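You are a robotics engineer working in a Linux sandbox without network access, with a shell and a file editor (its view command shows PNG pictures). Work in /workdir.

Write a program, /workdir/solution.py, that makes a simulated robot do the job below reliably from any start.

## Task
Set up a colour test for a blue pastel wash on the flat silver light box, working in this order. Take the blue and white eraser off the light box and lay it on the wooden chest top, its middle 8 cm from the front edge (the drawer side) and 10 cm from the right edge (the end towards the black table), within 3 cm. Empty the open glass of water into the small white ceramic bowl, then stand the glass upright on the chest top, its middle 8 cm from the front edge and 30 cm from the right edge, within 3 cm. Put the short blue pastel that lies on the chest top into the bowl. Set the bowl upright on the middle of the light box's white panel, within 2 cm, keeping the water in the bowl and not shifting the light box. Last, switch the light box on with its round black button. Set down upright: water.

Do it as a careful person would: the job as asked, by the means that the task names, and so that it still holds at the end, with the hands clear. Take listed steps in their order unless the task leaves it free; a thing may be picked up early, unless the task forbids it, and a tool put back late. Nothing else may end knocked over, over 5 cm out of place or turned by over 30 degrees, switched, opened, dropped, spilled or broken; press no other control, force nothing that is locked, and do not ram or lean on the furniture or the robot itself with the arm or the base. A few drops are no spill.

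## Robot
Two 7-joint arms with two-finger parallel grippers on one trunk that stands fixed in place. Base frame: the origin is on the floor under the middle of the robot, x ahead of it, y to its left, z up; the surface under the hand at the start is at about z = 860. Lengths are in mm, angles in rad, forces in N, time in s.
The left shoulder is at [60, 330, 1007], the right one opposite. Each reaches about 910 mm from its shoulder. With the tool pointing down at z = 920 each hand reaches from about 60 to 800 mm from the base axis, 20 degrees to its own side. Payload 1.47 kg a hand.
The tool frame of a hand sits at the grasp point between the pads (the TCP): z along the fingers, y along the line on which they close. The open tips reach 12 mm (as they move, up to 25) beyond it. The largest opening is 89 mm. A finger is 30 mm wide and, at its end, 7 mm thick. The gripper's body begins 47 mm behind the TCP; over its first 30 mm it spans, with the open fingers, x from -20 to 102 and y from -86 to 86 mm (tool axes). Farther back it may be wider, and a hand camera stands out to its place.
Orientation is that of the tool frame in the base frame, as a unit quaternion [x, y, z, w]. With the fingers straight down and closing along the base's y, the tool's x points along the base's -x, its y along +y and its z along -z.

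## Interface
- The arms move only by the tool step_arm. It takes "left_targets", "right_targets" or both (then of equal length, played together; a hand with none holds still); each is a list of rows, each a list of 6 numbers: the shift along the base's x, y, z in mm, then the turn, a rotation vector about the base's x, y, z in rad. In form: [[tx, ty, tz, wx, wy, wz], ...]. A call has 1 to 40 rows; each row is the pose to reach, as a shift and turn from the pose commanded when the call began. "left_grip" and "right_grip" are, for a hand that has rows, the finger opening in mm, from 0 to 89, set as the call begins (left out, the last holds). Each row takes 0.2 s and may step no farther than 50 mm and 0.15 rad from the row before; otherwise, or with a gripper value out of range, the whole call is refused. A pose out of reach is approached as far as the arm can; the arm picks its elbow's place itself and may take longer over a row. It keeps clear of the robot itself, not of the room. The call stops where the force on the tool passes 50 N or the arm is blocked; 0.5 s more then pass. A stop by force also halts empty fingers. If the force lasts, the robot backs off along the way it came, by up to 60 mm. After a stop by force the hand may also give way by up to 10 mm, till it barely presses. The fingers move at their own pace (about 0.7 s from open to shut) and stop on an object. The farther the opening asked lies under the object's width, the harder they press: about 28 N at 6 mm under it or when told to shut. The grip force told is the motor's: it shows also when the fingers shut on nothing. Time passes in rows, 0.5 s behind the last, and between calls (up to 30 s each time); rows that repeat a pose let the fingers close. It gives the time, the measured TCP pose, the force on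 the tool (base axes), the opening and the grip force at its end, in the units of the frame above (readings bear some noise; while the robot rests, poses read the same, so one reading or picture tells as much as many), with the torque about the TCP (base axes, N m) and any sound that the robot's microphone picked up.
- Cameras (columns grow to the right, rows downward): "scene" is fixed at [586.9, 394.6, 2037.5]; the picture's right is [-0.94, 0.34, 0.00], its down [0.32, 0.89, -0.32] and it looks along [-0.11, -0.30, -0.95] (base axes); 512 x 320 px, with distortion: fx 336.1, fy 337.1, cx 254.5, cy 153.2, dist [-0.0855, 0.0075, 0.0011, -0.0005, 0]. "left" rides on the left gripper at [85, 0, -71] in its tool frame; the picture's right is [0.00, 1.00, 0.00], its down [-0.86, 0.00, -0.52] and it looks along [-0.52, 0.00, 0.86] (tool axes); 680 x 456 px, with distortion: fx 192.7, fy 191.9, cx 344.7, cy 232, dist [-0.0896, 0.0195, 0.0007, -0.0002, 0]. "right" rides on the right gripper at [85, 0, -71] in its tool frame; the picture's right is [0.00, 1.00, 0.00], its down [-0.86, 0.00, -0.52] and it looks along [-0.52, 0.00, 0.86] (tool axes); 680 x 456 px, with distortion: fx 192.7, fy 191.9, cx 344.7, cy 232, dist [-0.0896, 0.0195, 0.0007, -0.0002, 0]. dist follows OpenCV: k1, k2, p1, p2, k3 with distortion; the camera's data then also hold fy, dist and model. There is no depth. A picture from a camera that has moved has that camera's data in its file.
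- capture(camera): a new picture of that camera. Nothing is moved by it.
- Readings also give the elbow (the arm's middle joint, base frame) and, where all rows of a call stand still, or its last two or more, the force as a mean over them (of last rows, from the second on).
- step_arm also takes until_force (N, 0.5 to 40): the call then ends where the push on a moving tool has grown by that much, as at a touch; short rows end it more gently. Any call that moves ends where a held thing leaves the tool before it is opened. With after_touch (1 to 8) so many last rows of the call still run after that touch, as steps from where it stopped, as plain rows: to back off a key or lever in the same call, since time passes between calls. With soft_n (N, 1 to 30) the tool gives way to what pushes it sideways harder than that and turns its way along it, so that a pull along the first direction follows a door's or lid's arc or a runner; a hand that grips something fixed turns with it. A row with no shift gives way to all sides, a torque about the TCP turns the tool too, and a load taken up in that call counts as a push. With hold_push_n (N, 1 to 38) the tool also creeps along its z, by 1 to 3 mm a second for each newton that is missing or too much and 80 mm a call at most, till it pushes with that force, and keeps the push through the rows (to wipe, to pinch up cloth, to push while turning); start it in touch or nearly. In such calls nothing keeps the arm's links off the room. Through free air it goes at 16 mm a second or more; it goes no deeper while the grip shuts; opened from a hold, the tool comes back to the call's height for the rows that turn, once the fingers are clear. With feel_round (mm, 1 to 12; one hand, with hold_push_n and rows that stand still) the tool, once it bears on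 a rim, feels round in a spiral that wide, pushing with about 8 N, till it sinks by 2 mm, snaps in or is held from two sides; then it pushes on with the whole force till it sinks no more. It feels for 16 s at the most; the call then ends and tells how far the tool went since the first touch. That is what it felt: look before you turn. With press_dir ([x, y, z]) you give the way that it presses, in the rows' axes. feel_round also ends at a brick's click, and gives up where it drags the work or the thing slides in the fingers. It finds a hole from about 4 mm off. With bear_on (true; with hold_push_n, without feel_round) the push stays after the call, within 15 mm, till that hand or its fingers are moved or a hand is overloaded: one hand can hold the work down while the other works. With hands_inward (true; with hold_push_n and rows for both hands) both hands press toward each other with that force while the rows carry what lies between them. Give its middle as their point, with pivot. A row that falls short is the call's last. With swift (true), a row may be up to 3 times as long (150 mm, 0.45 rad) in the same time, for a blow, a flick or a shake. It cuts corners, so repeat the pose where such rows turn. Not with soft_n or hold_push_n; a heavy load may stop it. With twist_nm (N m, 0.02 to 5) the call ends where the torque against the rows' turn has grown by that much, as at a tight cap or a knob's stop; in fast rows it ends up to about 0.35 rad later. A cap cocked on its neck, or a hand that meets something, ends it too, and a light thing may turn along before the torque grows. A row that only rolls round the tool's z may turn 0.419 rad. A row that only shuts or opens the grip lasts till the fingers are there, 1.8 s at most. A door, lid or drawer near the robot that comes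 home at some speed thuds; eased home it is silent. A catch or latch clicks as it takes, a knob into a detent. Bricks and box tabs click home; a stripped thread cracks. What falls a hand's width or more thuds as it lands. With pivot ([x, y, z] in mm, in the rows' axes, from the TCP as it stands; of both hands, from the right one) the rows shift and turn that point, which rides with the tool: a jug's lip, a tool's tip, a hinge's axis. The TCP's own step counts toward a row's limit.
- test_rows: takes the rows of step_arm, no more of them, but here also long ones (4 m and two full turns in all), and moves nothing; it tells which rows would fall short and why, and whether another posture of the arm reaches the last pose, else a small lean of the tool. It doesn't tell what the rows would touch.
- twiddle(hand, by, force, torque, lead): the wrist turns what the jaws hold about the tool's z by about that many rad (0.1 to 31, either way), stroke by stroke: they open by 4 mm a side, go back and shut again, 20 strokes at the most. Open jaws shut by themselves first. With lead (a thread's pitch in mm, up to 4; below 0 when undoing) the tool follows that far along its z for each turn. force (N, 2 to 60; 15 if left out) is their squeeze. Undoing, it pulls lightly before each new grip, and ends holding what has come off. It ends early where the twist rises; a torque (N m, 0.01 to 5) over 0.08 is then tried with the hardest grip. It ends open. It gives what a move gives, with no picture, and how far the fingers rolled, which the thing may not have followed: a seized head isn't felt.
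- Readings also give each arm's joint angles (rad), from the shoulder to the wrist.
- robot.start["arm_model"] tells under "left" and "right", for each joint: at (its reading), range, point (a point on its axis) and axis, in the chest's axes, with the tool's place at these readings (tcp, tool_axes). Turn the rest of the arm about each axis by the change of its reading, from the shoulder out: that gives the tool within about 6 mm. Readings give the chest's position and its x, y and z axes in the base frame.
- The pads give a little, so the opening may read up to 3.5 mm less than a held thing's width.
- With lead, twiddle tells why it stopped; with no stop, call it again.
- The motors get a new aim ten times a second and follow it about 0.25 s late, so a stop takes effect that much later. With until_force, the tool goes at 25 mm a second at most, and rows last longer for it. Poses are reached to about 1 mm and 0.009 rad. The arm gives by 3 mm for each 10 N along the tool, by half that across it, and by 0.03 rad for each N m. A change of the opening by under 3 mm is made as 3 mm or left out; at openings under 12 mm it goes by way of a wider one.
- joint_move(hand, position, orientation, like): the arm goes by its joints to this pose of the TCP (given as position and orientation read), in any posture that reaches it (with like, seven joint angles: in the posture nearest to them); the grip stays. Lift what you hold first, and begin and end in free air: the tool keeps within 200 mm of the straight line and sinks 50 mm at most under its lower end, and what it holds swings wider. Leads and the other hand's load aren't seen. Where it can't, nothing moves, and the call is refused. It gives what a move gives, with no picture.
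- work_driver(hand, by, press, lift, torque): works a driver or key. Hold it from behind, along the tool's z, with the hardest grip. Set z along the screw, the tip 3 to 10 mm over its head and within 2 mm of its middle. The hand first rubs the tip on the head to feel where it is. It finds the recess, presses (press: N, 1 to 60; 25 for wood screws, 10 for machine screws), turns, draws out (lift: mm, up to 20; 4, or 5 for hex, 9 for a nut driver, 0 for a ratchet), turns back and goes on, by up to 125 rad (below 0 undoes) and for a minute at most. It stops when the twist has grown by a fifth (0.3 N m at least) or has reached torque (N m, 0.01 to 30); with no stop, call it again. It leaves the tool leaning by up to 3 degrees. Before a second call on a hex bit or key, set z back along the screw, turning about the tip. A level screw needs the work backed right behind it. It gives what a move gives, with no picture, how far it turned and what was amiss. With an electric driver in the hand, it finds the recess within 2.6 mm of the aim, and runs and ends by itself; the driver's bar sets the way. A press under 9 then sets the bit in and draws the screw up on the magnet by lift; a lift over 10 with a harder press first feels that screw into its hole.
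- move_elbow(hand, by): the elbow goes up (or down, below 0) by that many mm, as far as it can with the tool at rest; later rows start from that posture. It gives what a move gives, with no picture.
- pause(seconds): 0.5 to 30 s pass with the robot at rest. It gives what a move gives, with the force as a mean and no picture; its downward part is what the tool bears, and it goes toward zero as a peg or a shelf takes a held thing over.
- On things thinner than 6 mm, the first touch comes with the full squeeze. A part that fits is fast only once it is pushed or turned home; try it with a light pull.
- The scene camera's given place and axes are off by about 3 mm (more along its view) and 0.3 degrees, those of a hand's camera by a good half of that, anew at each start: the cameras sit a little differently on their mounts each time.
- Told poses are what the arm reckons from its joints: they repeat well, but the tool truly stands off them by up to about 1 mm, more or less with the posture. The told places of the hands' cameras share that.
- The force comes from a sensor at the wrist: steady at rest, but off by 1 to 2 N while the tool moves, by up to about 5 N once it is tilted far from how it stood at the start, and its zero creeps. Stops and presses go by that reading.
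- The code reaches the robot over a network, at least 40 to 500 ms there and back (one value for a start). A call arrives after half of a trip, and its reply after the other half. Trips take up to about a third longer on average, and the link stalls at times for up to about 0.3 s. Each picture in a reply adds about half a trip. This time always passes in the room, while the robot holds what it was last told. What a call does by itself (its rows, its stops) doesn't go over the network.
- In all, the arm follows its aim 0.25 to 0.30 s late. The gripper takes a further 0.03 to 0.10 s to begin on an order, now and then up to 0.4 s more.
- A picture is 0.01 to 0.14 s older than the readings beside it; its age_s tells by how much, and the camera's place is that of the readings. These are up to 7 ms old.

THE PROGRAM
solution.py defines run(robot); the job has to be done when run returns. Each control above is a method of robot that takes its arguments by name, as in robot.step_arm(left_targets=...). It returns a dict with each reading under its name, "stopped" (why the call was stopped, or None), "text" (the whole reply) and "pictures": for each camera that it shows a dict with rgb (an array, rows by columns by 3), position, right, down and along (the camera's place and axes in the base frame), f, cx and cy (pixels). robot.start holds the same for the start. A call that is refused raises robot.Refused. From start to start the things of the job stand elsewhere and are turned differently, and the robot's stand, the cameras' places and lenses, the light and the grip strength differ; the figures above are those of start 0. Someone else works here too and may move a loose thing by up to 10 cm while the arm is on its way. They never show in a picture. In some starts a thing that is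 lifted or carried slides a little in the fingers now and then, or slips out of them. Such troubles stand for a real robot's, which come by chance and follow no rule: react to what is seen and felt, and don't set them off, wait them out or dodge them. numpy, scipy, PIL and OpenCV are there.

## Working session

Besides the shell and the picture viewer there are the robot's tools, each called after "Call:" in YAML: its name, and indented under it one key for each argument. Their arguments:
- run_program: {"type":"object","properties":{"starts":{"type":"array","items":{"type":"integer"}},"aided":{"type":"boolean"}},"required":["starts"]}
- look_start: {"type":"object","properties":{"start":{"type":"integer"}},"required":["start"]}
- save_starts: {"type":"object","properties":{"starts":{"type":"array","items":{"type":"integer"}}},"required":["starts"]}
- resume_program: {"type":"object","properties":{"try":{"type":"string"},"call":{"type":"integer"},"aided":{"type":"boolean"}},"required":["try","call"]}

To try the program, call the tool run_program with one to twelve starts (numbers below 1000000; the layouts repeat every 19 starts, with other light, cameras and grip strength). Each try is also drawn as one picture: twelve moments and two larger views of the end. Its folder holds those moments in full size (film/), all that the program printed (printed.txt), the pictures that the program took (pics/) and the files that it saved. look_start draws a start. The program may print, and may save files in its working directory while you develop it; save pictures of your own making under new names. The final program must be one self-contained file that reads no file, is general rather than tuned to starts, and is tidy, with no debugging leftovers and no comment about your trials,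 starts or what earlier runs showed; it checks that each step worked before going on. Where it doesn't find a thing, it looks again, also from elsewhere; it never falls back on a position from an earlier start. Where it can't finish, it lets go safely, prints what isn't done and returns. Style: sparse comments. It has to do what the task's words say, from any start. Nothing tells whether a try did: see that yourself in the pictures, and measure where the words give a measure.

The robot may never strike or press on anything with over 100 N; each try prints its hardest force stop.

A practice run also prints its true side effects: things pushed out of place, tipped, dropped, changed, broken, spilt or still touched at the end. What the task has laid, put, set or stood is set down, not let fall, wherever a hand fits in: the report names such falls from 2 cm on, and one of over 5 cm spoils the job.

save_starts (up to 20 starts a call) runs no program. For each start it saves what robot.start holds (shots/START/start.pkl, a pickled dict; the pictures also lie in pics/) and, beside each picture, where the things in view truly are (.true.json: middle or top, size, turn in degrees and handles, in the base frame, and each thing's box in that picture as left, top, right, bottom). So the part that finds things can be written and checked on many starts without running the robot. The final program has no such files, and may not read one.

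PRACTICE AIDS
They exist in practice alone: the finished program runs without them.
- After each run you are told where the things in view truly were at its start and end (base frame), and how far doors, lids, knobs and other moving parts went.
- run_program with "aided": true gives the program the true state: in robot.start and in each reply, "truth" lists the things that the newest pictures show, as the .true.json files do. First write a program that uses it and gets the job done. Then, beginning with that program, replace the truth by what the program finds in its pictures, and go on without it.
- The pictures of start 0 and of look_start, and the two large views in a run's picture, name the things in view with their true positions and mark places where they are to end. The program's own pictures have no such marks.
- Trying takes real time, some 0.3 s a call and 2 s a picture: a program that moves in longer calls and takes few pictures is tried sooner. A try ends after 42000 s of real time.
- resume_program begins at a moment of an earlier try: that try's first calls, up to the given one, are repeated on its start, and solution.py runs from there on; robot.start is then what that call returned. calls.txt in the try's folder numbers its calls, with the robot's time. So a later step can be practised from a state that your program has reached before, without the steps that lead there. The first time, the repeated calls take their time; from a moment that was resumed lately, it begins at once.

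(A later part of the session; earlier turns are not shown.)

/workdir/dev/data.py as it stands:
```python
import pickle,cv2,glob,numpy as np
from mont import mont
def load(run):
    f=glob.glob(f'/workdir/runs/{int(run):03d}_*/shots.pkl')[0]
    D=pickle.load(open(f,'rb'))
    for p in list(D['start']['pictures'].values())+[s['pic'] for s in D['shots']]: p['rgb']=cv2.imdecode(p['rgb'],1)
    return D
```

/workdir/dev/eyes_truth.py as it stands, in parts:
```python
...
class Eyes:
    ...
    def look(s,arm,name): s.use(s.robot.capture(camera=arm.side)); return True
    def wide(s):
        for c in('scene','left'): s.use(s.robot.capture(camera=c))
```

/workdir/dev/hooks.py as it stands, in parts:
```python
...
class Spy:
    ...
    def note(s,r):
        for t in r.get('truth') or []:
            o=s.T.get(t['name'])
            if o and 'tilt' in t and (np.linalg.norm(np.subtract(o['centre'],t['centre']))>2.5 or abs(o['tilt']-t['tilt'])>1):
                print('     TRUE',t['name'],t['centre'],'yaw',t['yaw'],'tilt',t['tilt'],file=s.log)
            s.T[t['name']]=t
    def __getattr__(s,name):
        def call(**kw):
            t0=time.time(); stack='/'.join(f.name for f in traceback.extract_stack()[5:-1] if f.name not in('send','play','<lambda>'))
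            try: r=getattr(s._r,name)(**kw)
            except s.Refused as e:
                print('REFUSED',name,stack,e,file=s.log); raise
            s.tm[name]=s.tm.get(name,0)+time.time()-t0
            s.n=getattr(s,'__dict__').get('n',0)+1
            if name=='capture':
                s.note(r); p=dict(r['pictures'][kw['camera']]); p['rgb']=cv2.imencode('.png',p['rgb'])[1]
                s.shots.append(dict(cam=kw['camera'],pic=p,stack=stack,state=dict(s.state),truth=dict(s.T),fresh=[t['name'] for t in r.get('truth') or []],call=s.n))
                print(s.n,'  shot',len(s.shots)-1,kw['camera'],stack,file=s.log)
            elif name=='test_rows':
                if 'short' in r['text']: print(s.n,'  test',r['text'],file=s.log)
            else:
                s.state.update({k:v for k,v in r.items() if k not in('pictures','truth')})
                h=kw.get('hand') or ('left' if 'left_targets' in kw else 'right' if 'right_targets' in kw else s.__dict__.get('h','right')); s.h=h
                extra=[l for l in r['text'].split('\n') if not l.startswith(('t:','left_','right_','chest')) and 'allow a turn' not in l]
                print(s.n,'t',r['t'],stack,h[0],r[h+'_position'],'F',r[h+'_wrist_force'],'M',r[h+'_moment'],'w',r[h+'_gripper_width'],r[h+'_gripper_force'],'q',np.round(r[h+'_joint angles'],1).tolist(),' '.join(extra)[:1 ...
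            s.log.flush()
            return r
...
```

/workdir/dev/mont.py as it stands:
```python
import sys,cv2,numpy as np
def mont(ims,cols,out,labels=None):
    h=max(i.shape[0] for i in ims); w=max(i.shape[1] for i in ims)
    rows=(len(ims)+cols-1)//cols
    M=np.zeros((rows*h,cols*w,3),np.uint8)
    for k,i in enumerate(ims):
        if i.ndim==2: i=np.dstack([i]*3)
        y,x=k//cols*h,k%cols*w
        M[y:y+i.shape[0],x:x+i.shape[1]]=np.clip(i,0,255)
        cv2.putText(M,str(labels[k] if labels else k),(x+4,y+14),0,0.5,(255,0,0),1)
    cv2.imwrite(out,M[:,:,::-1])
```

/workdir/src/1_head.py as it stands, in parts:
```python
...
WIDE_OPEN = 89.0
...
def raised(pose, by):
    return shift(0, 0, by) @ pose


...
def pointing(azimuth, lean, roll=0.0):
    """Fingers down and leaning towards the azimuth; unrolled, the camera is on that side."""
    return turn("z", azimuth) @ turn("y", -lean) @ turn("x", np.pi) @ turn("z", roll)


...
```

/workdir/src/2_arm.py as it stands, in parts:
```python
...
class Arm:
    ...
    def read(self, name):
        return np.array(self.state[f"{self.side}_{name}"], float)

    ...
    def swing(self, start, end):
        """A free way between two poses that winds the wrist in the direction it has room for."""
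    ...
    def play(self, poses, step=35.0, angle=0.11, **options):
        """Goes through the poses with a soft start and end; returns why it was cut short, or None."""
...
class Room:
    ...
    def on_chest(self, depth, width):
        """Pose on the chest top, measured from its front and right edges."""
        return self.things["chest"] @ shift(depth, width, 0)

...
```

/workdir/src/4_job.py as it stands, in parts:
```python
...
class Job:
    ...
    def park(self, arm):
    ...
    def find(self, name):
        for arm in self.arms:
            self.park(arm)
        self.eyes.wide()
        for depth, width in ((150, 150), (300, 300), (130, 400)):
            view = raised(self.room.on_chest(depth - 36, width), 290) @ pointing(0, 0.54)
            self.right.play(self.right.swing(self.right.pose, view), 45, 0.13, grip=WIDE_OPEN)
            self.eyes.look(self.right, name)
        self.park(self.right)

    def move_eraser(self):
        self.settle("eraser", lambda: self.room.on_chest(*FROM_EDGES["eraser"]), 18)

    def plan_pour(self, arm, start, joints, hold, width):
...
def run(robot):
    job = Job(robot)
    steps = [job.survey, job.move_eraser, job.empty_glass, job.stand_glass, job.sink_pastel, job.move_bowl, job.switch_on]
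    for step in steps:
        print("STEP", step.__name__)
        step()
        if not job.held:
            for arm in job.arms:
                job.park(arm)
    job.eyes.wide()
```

Call:
run_program:
  starts: [1,2,3]
  aided: true

```text
start 1: the program ran to its end; ended at 251 s after 115 calls; force stops 0; side effects: none; picture: runs/007_start1/film.png
truly, at the start (base frame, mm): eraser middle [469.0, 290.0, 888.0], turned -90.0 degrees; chest top top [534.0, 110.0, 860.0], turned -90.0 degrees; water jar middle [496.0, 7.0, 910.0], turned 92.0 degrees; small bowl middle [484.0, -135.0, 883.0], turned -106.0 degrees; cobalt pastel middle [419.0, -32.0, 866.0], turned 19.0 degrees; light box top top [489.0, 290.0, 882.0], turned -90.0 degrees; light box power button middle [340.0, 125.0, 882.0], slid to -0.0 (shut 0.0, open 2.0); light box middle [480.0, 290.0, 871.0], turned -90.0 degrees; plant sprayer trigger middle [639.0, -201.0, 1040.0], turned to -0.0 degrees (shut 0.0, open 20.0); jar lid middle [650.0, -90.0, 984.0], turned -90.0 degrees; plant sprayer middle [650.0, -230.0, 972.0], turned -70.0 degrees
truly, at the end (base frame, mm): eraser middle [350.0, -221.0, 866.0], turned -90.0 degrees; chest top top [534.0, 110.0, 860.0], turned -90.0 degrees; water jar middle [351.0, -21.0, 910.0], turned 58.0 degrees; small bowl middle [491.0, 291.0, 905.0], turned -105.0 degrees; light box top top [489.0, 290.0, 882.0], turned -90.0 degrees; light box middle [480.0, 290.0, 871.0], turned -90.0 degrees; desk fan vanes middle [570.0, -632.0, 1065.0], turned to 0.0 degrees (shut 0.0, open 180.0)
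truly, parts that move: light box power button slides from 0 (shut) to 2 (open) mm: -0 at the start, -0 to 2 on the way, -0 at the end; plant sprayer trigger turns from 0 (shut) to 20 (open) degrees: -0 at the start, -0 to -0 on the way, -0 at the end; desk fan vanes turns from 0 (shut) to 180 (open) degrees: 0 at the start, 0 to 0 on the way, 0 at the end; top chest drawer slides from 0 (shut) to 413 (open) mm: 0 at the start, 0 to 0 on the way, 0 at the end; second chest drawer slides from 0 (shut) to 413 (open) mm: 0 at the start, 0 to 0 on the way, 0 at the end
STEP survey
STEP move_eraser
STEP empty_glass
tipped 2.15 2.14
poured 0.5999999999999999
STEP stand_glass
STEP sink_pastel
STEP move_bowl
STEP switch_on
real 807 s, cpu 26 s, 36 shots {'step_arm': 651, 'joint_move': 16, 'capture': 60, 'test_rows': 35, 'pause': 20}

start 2: the program ran to its end; ended at 302 s after 115 calls; force stops 0; side effects: none; picture: runs/007_start2/film.png
truly, at the start (base frame, mm): eraser middle [469.0, 290.0, 888.0], turned -90.0 degrees; chest top top [534.0, 110.0, 860.0], turned -90.0 degrees; water jar middle [520.0, 0.0, 910.0], turned -90.0 degrees; small bowl middle [496.0, -270.0, 883.0], turned -13.0 degrees; cobalt pastel middle [530.0, -148.0, 866.0], turned 94.0 degrees; light box top top [489.0, 290.0, 882.0], turned -90.0 degrees; light box power button middle [340.0, 125.0, 882.0], slid to -0.0 (shut 0.0, open 2.0); light box middle [480.0, 290.0, 871.0], turned -90.0 degrees; plant sprayer trigger middle [640.0, -201.0, 1040.0], turned to -0.0 degrees (shut 0.0, open 20.0); jar lid middle [650.0, -90.0, 984.0], turned -90.0 degrees; plant sprayer middle [650.0, -230.0, 972.0], turned -70.0 degrees
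truly, at the end (base frame, mm): eraser middle [351.0, -220.0, 866.0], turned -90.0 degrees; chest top top [534.0, 110.0, 860.0], turned -90.0 degrees; water jar middle [349.0, -21.0, 910.0], turned -90.0 degrees; small bowl middle [490.0, 289.0, 905.0], turned -14.0 degrees; light box top top [489.0, 290.0, 882.0], turned -90.0 degrees; light box middle [480.0, 290.0, 871.0], turned -90.0 degrees; desk fan vanes middle [570.0, -632.0, 1065.0], turned to 0.0 degrees (shut 0.0, open 180.0)
truly, parts that move: light box power button slides from 0 (shut) to 2 (open) mm: -0 at the start, -0 to 1.5 on the way, -0 at the end; plant sprayer trigger turns from 0 (shut) to 20 (open) degrees: -0 at the start, -0 to -0 on the way, -0 at the end; desk fan vanes turns from 0 (shut) to 180 (open) degrees: 0 at the start, 0 to 0 on the way, 0 at the end; top chest drawer slides from 0 (shut) to 413 (open) mm: 0 at the start, 0 to 0 on the way, 0 at the end; second chest drawer slides from 0 (shut) to 413 (open) mm: 0 at the start, 0 to 0 on the way, 0 at the end; desk fan speed dial turns from 0 (shut) to 120 (open) degrees: 0 at the start, 0 to 0 on the way, 0 at the end
STEP survey
STEP move_eraser
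STEP empty_glass
tipped 2.49 2.5
poured 0.7899999999999999
STEP stand_glass
STEP sink_pastel
STEP move_bowl
STEP switch_on
real 989 s, cpu 52 s, 36 shots {'step_arm': 773, 'joint_move': 17, 'capture': 68, 'test_rows': 58, 'pause': 21}

start 3: the program ran to its end; ended at 266 s after 115 calls; force stops 0; side effects: none; picture: runs/007_start3/film.png
truly, at the start (base frame, mm): eraser middle [469.0, 240.0, 888.0], turned -90.0 degrees; chest top top [534.0, 60.0, 860.0], turned -90.0 degrees; water jar middle [347.0, -28.0, 910.0], turned -92.0 degrees; small bowl middle [490.0, -308.0, 883.0], turned 57.0 degrees; cobalt pastel middle [507.0, -33.0, 866.0], turned -37.0 degrees; light box top top [489.0, 240.0, 882.0], turned -90.0 degrees; light box power button middle [340.0, 75.0, 882.0], slid to -0.0 (shut 0.0, open 2.0); light box middle [480.0, 240.0, 871.0], turned -90.0 degrees; plant sprayer trigger middle [639.0, -251.0, 1040.0], turned to -0.0 degrees (shut 0.0, open 20.0); jar lid middle [650.0, -140.0, 984.0], turned -90.0 degrees; rice jar middle [650.0, -140.0, 924.0], turned -90.0 degrees; top chest drawer middle [467.0, 60.0, 756.0], slid to 0.0 (shut 0.0, open 413.0)
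truly, at the end (base frame, mm): eraser middle [350.0, -271.0, 866.0], turned -90.0 degrees; chest top top [534.0, 60.0, 860.0], turned -90.0 degrees; water jar middle [351.0, -70.0, 910.0], turned -144.0 degrees; small bowl middle [488.0, 242.0, 905.0], turned 58.0 degrees; light box top top [489.0, 240.0, 882.0], turned -90.0 degrees; light box middle [480.0, 240.0, 871.0], turned -90.0 degrees
truly, parts that move: light box power button slides from 0 (shut) to 2 (open) mm: -0 at the start, -0 to 2 on the way, -0 at the end; plant sprayer trigger turns from 0 (shut) to 20 (open) degrees: -0 at the start, -0 to -0 on the way, -0 at the end; top chest drawer slides from 0 (shut) to 413 (open) mm: 0 at the start, 0 to 0 on the way, 0 at the end; second chest drawer slides from 0 (shut) to 413 (open) mm: 0 at the start, 0 to 0 on the way, 0 at the end; desk fan vanes turns from 0 (shut) to 180 (open) degrees: 0 at the start, 0 to 0 on the way, 0 at the end; desk fan speed dial turns from 0 (shut) to 120 (open) degrees: 0 at the start, 0 to 0 on the way, 0 at the end
STEP survey
STEP move_eraser
STEP empty_glass
tipped 1.9 1.91
poured 0.7100000000000002
STEP stand_glass
STEP sink_pastel
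STEP move_bowl
STEP switch_on
real 892 s, cpu 49 s, 36 shots {'step_arm': 694, 'joint_move': 18, 'capture': 49, 'test_rows': 65, 'pause': 18}
```

```bash
cd /workdir; for s in 1 2 3; do grep -E 'move_bowl|switch_on.*feel|TRUE small' runs/007_start$s/log.txt | grep -v shot | sed 's/the force on the tool changed.*tool got/TOUCH/; s/q \[[^]]*\]//;s/move_bowl.settle.//' | cut -c1-230; done; sed -i "s|f=glob.glob(f'/workdir/runs/{int(run):03d}_\*/shots.pkl')\[0\]|f=glob.glob(f'/workdir/runs/{int(run):03d}_start{s}/shots.pkl')[0]|; s/def load(run)/def load(run,s='*')/" dev/data.py; cd dev; python3 -c "
from data import *
ims=[]
for s in (1,2,3):
    S=load(7,s)['shots']
    ims+=[S[k]['pic']['rgb'][0:380,90:600] for k in (-10,-9,-8,-5)]
mont(ims,4,'a.png')
"
```

```text
84 t 200.9 take l [463.6, -60.0, 974.7] F [-0.3, 0.0, 0.0] M [-0.01, -0.04, 0.0] w 26.4 0.1  
86 t 203.3 take/close_in l [467.5, -70.7, 938.0] F [-0.2, -0.1, 0.0] M [0.01, -0.02, 0.0] w 26.4 0.0  
87 t 205.7 take/close_in/feel l [468.7, -79.4, 907.8] F [-0.2, 0.0, 0.2] M [0.0, -0.02, 0.0] w 26.4 0.0  
89 t 207.8 take/grip l [468.3, -80.1, 907.9] F [-0.8, 0.0, 0.1] M [0.05, -0.09, -0.02] w 6.9 28.1  
91 t 211.4 put/carry l [468.9, -79.9, 947.7] F [0.0, -0.2, -2.4] M [0.15, 0.03, -0.01] w 6.9 27.7  
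     TRUE small bowl [484.0, -135.0, 923.0] yaw -106.0 tilt 0
93 t 218.6 put/carry l [474.5, 345.9, 946.6] F [-0.1, -0.2, -2.4] M [0.15, 0.01, 0.0] w 6.9 27.9  
     TRUE small bowl [491.0, 291.0, 921.0] yaw -105.0 tilt 0
95 t 222.0 put/lower/feel l [474.3, 345.7, 930.1] F [-0.4, -0.1, -2.0] M [0.15, 0.0, 0.0] w 6.9 28.1  stopped in row 11 (left hand): TOUCH
96 t 223.6 put/release/grip l [474.4, 345.7, 930.0] F [-0.2, -0.2, 0.0] M [0.02, -0.02, 0.0] w 22.5 0.0  
97 t 226.2 put/release l [468.6, 365.9, 996.8] F [-0.3, -0.1, -0.2] M [0.01, -0.03, 0.0] w 22.5 0.1  
     TRUE small bowl [491.0, 291.0, 905.0] yaw -105.0 tilt 0
107 t 242.6 switch_on/feel l [340.5, 124.5, 906.0] F [-2.4, 1.4, 7.1] M [0.04, 0.01, 0.0] w 0.0 21.9  heard: click
84 t 241.2 take r [456.8, -337.2, 975.1] F [0.2, 0.7, -0.3] M [-0.08, 0.02, -0.01] w 25.5 0.1  
86 t 244.1 take/close_in r [462.5, -327.3, 938.6] F [0.2, 0.5, -0.4] M [-0.06, 0.01, -0.01] w 25.5 0.2  
87 t 246.9 take/close_in/feel r [467.9, -319.3, 907.7] F [0.1, 0.5, -0.4] M [-0.05, 0.0, 0.01] w 25.5 0.2  
89 t 249.3 take/grip r [468.0, -319.5, 908.0] F [0.4, 0.7, -0.2] M [-0.09, -0.08, 0.0] w 7.2 27.9  
91 t 252.9 put/carry r [467.4, -319.8, 947.4] F [0.2, 0.5, -3.1] M [-0.15, 0.08, 0.0] w 7.2 27.5  
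     TRUE small bowl [496.0, -271.0, 922.0] yaw -14.0 tilt 0
93 t 262.3 put/carry r [460.1, 240.9, 946.0] F [0.1, 0.7, -3.1] M [-0.18, 0.07, -0.01] w 7.2 27.9  
     TRUE small bowl [490.0, 290.0, 918.0] yaw -14.0 tilt 0
95 t 265.9 put/lower/feel r [460.2, 240.4, 932.7] F [0.2, 0.5, -1.6] M [-0.15, 0.04, -0.01] w 7.2 28.2  stopped in row 10 (right hand): TOUCH
96 t 267.7 put/release/grip r [460.1, 240.4, 932.7] F [0.1, 0.7, -0.3] M [-0.08, 0.01, 0.0] w 23.5 0.1  
97 t 270.5 put/release r [449.3, 222.5, 999.7] F [0.2, 0.8, -0.7] M [-0.08, 0.01, -0.02] w 23.5 0.1  
     TRUE small bowl [490.0, 289.0, 905.0] yaw -14.0 tilt 0
107 t 291.2 switch_on/feel l [339.8, 125.3, 906.1] F [0.9, -0.1, 2.3] M [0.05, 0.13, 0.0] w 0.0 22.0  heard: click stopped in row 14 (left hand): the force on the tool changed by as much as was asked; the commanded pose now lies o
84 t 215.5 take r [450.6, -375.3, 974.6] F [0.3, -0.3, -0.6] M [0.05, 0.01, 0.03] w 25.9 0.1  
86 t 217.6 take/close_in r [456.8, -365.9, 938.7] F [0.4, -0.4, -0.4] M [0.06, 0.03, 0.04] w 25.5 0.1  
87 t 220.1 take/close_in/feel r [461.6, -357.0, 908.5] F [0.4, -0.4, -0.5] M [0.08, 0.02, 0.04] w 25.5 0.0  
89 t 222.1 take/grip r [461.6, -357.0, 908.1] F [0.5, -0.9, -0.5] M [0.03, 0.09, 0.04] w 7.3 28.4  
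91 t 225.1 put/carry r [461.6, -357.4, 948.2] F [0.4, -0.1, -2.9] M [-0.07, 0.09, 0.03] w 7.3 27.7  
     TRUE small bowl [491.0, -307.0, 923.0] yaw 58.0 tilt 0
93 t 233.6 put/carry r [460.3, 190.4, 945.1] F [0.3, -0.1, -2.6] M [-0.09, 0.08, 0.03] w 7.3 27.7  
     TRUE small bowl [488.0, 241.0, 921.0] yaw 58.0 tilt 0
95 t 236.8 put/lower/feel r [460.4, 190.9, 929.4] F [0.5, -0.2, -1.7] M [-0.09, 0.08, 0.03] w 7.3 28.1  stopped in row 11 (right hand): TOUCH
96 t 238.2 put/release/grip r [460.4, 190.9, 929.4] F [0.4, -0.2, -0.2] M [0.03, 0.04, 0.05] w 23.4 0.1  
97 t 240.7 put/release r [450.3, 172.7, 995.9] F [0.3, 0.0, -0.6] M [0.02, 0.0, 0.02] w 23.4 0.0  
     TRUE small bowl [488.0, 242.0, 905.0] yaw 58.0 tilt 0
107 t 257.8 switch_on/feel l [340.6, 74.8, 906.0] F [-1.7, 1.6, 6.5] M [0.07, 0.06, 0.01] w 0.0 22.0  heard: click
```

View /workdir/dev/a.png

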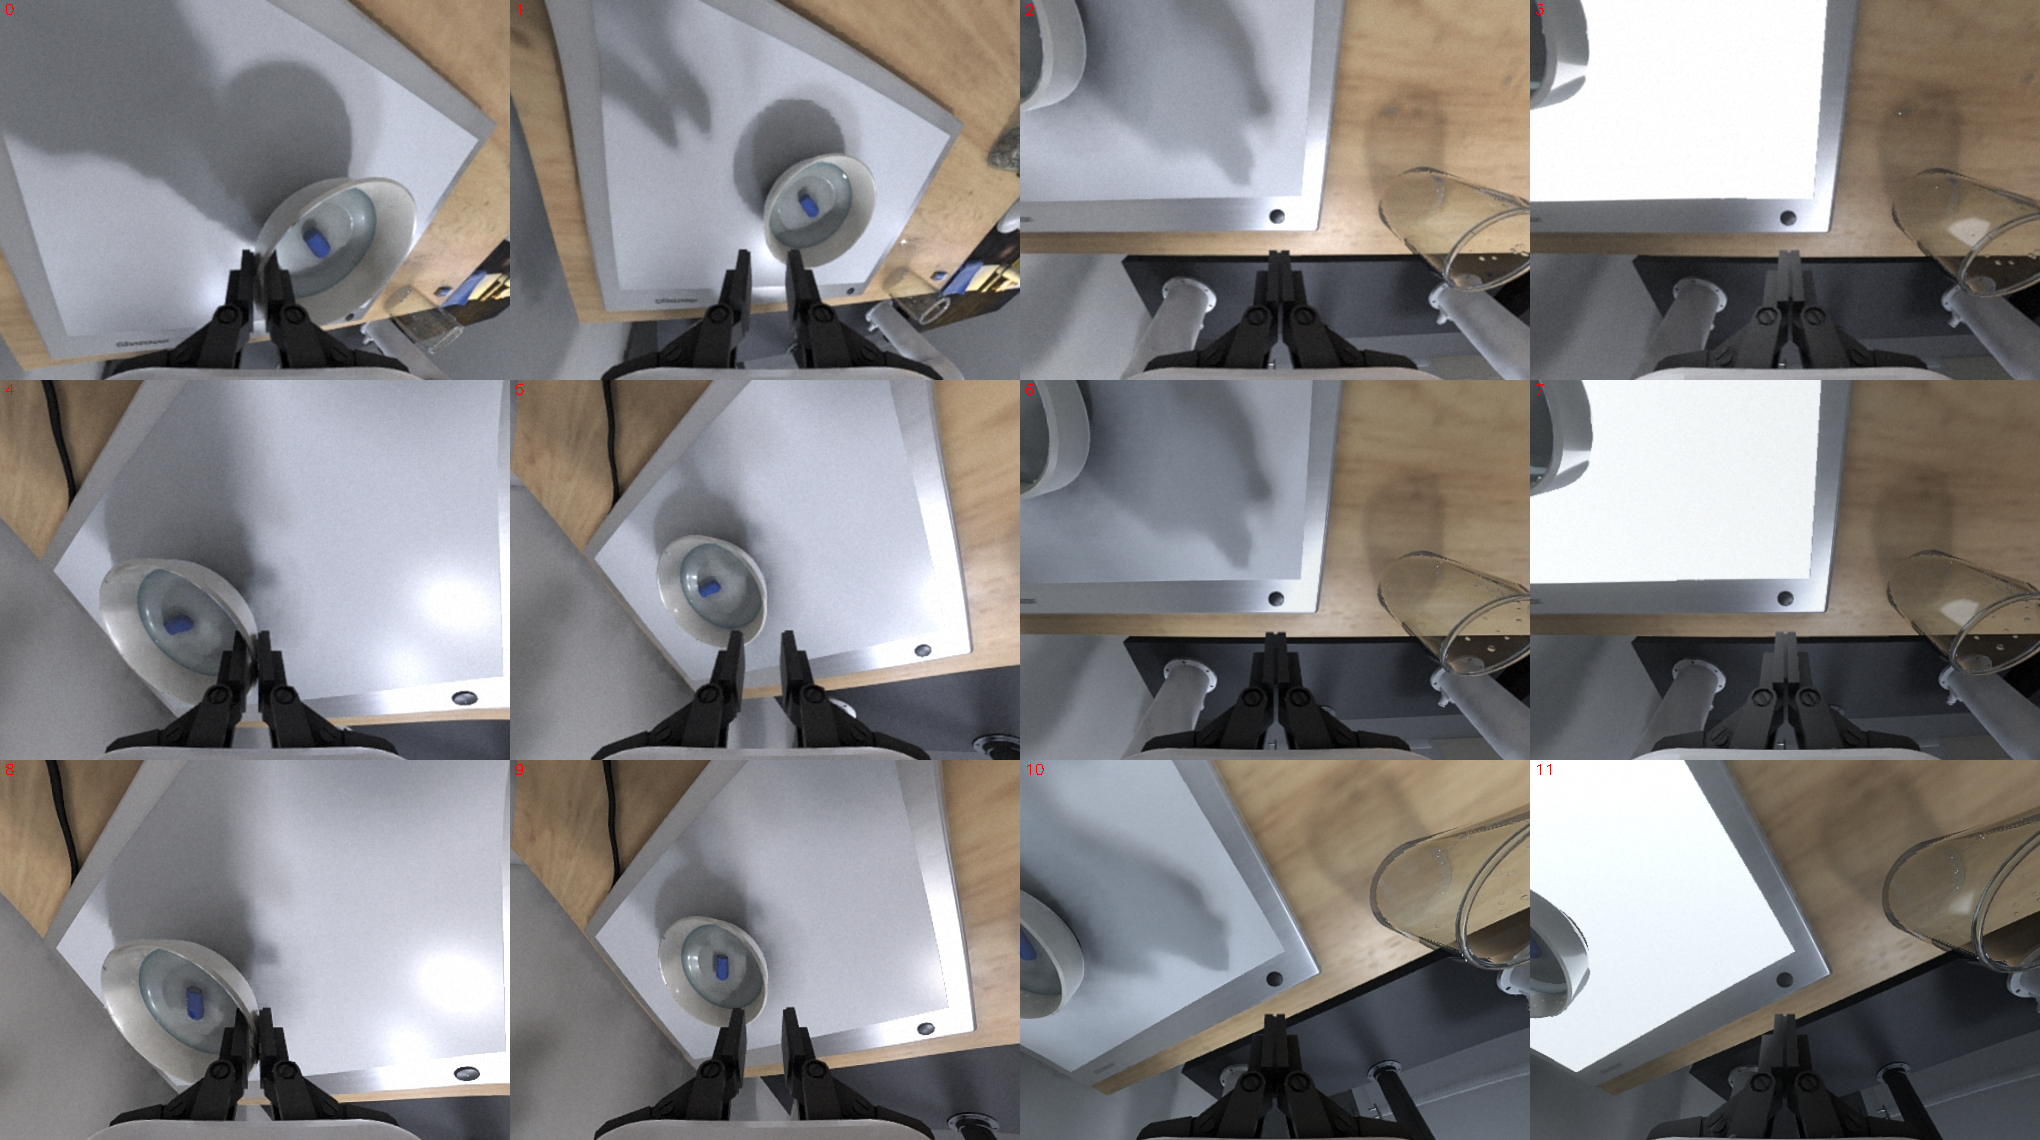

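```bash
cd /workdir; python3 - <<'E'
s=open('src/4_job.py').read()
s=s.replace('''            self.eyes.look(self.right, name)
        self.park(self.right)
''','''            self.eyes.look(self.right, name)
        self.park(self.right)
        view = raised(self.room.on_chest(140, 610), 290) @ pointing(0, 0.4)
        self.left.play(self.left.swing(self.left.pose, view), 45, 0.13, grip=WIDE_OPEN)
        self.eyes.look(self.left, name)
''')
s=s.replace('''                job.park(arm)
    job.eyes.wide()''','''                job.park(arm)
            job.eyes.look(job.right, None)
    job.eyes.wide()''')
open('src/4_job.py','w').write(s)
s=open('dev/hooks.py').read()
s=s.replace("' '.join(extra)[:170],file=s.log)","' '.join(extra)[:170],file=s.log); s.note(r)")
open('dev/hooks.py','w').write(s)
E
cat src/1_head.py src/2_arm.py dev/eyes_truth.py src/4_job.py dev/hooks.py > solution.py
```

```text
(no output)
```

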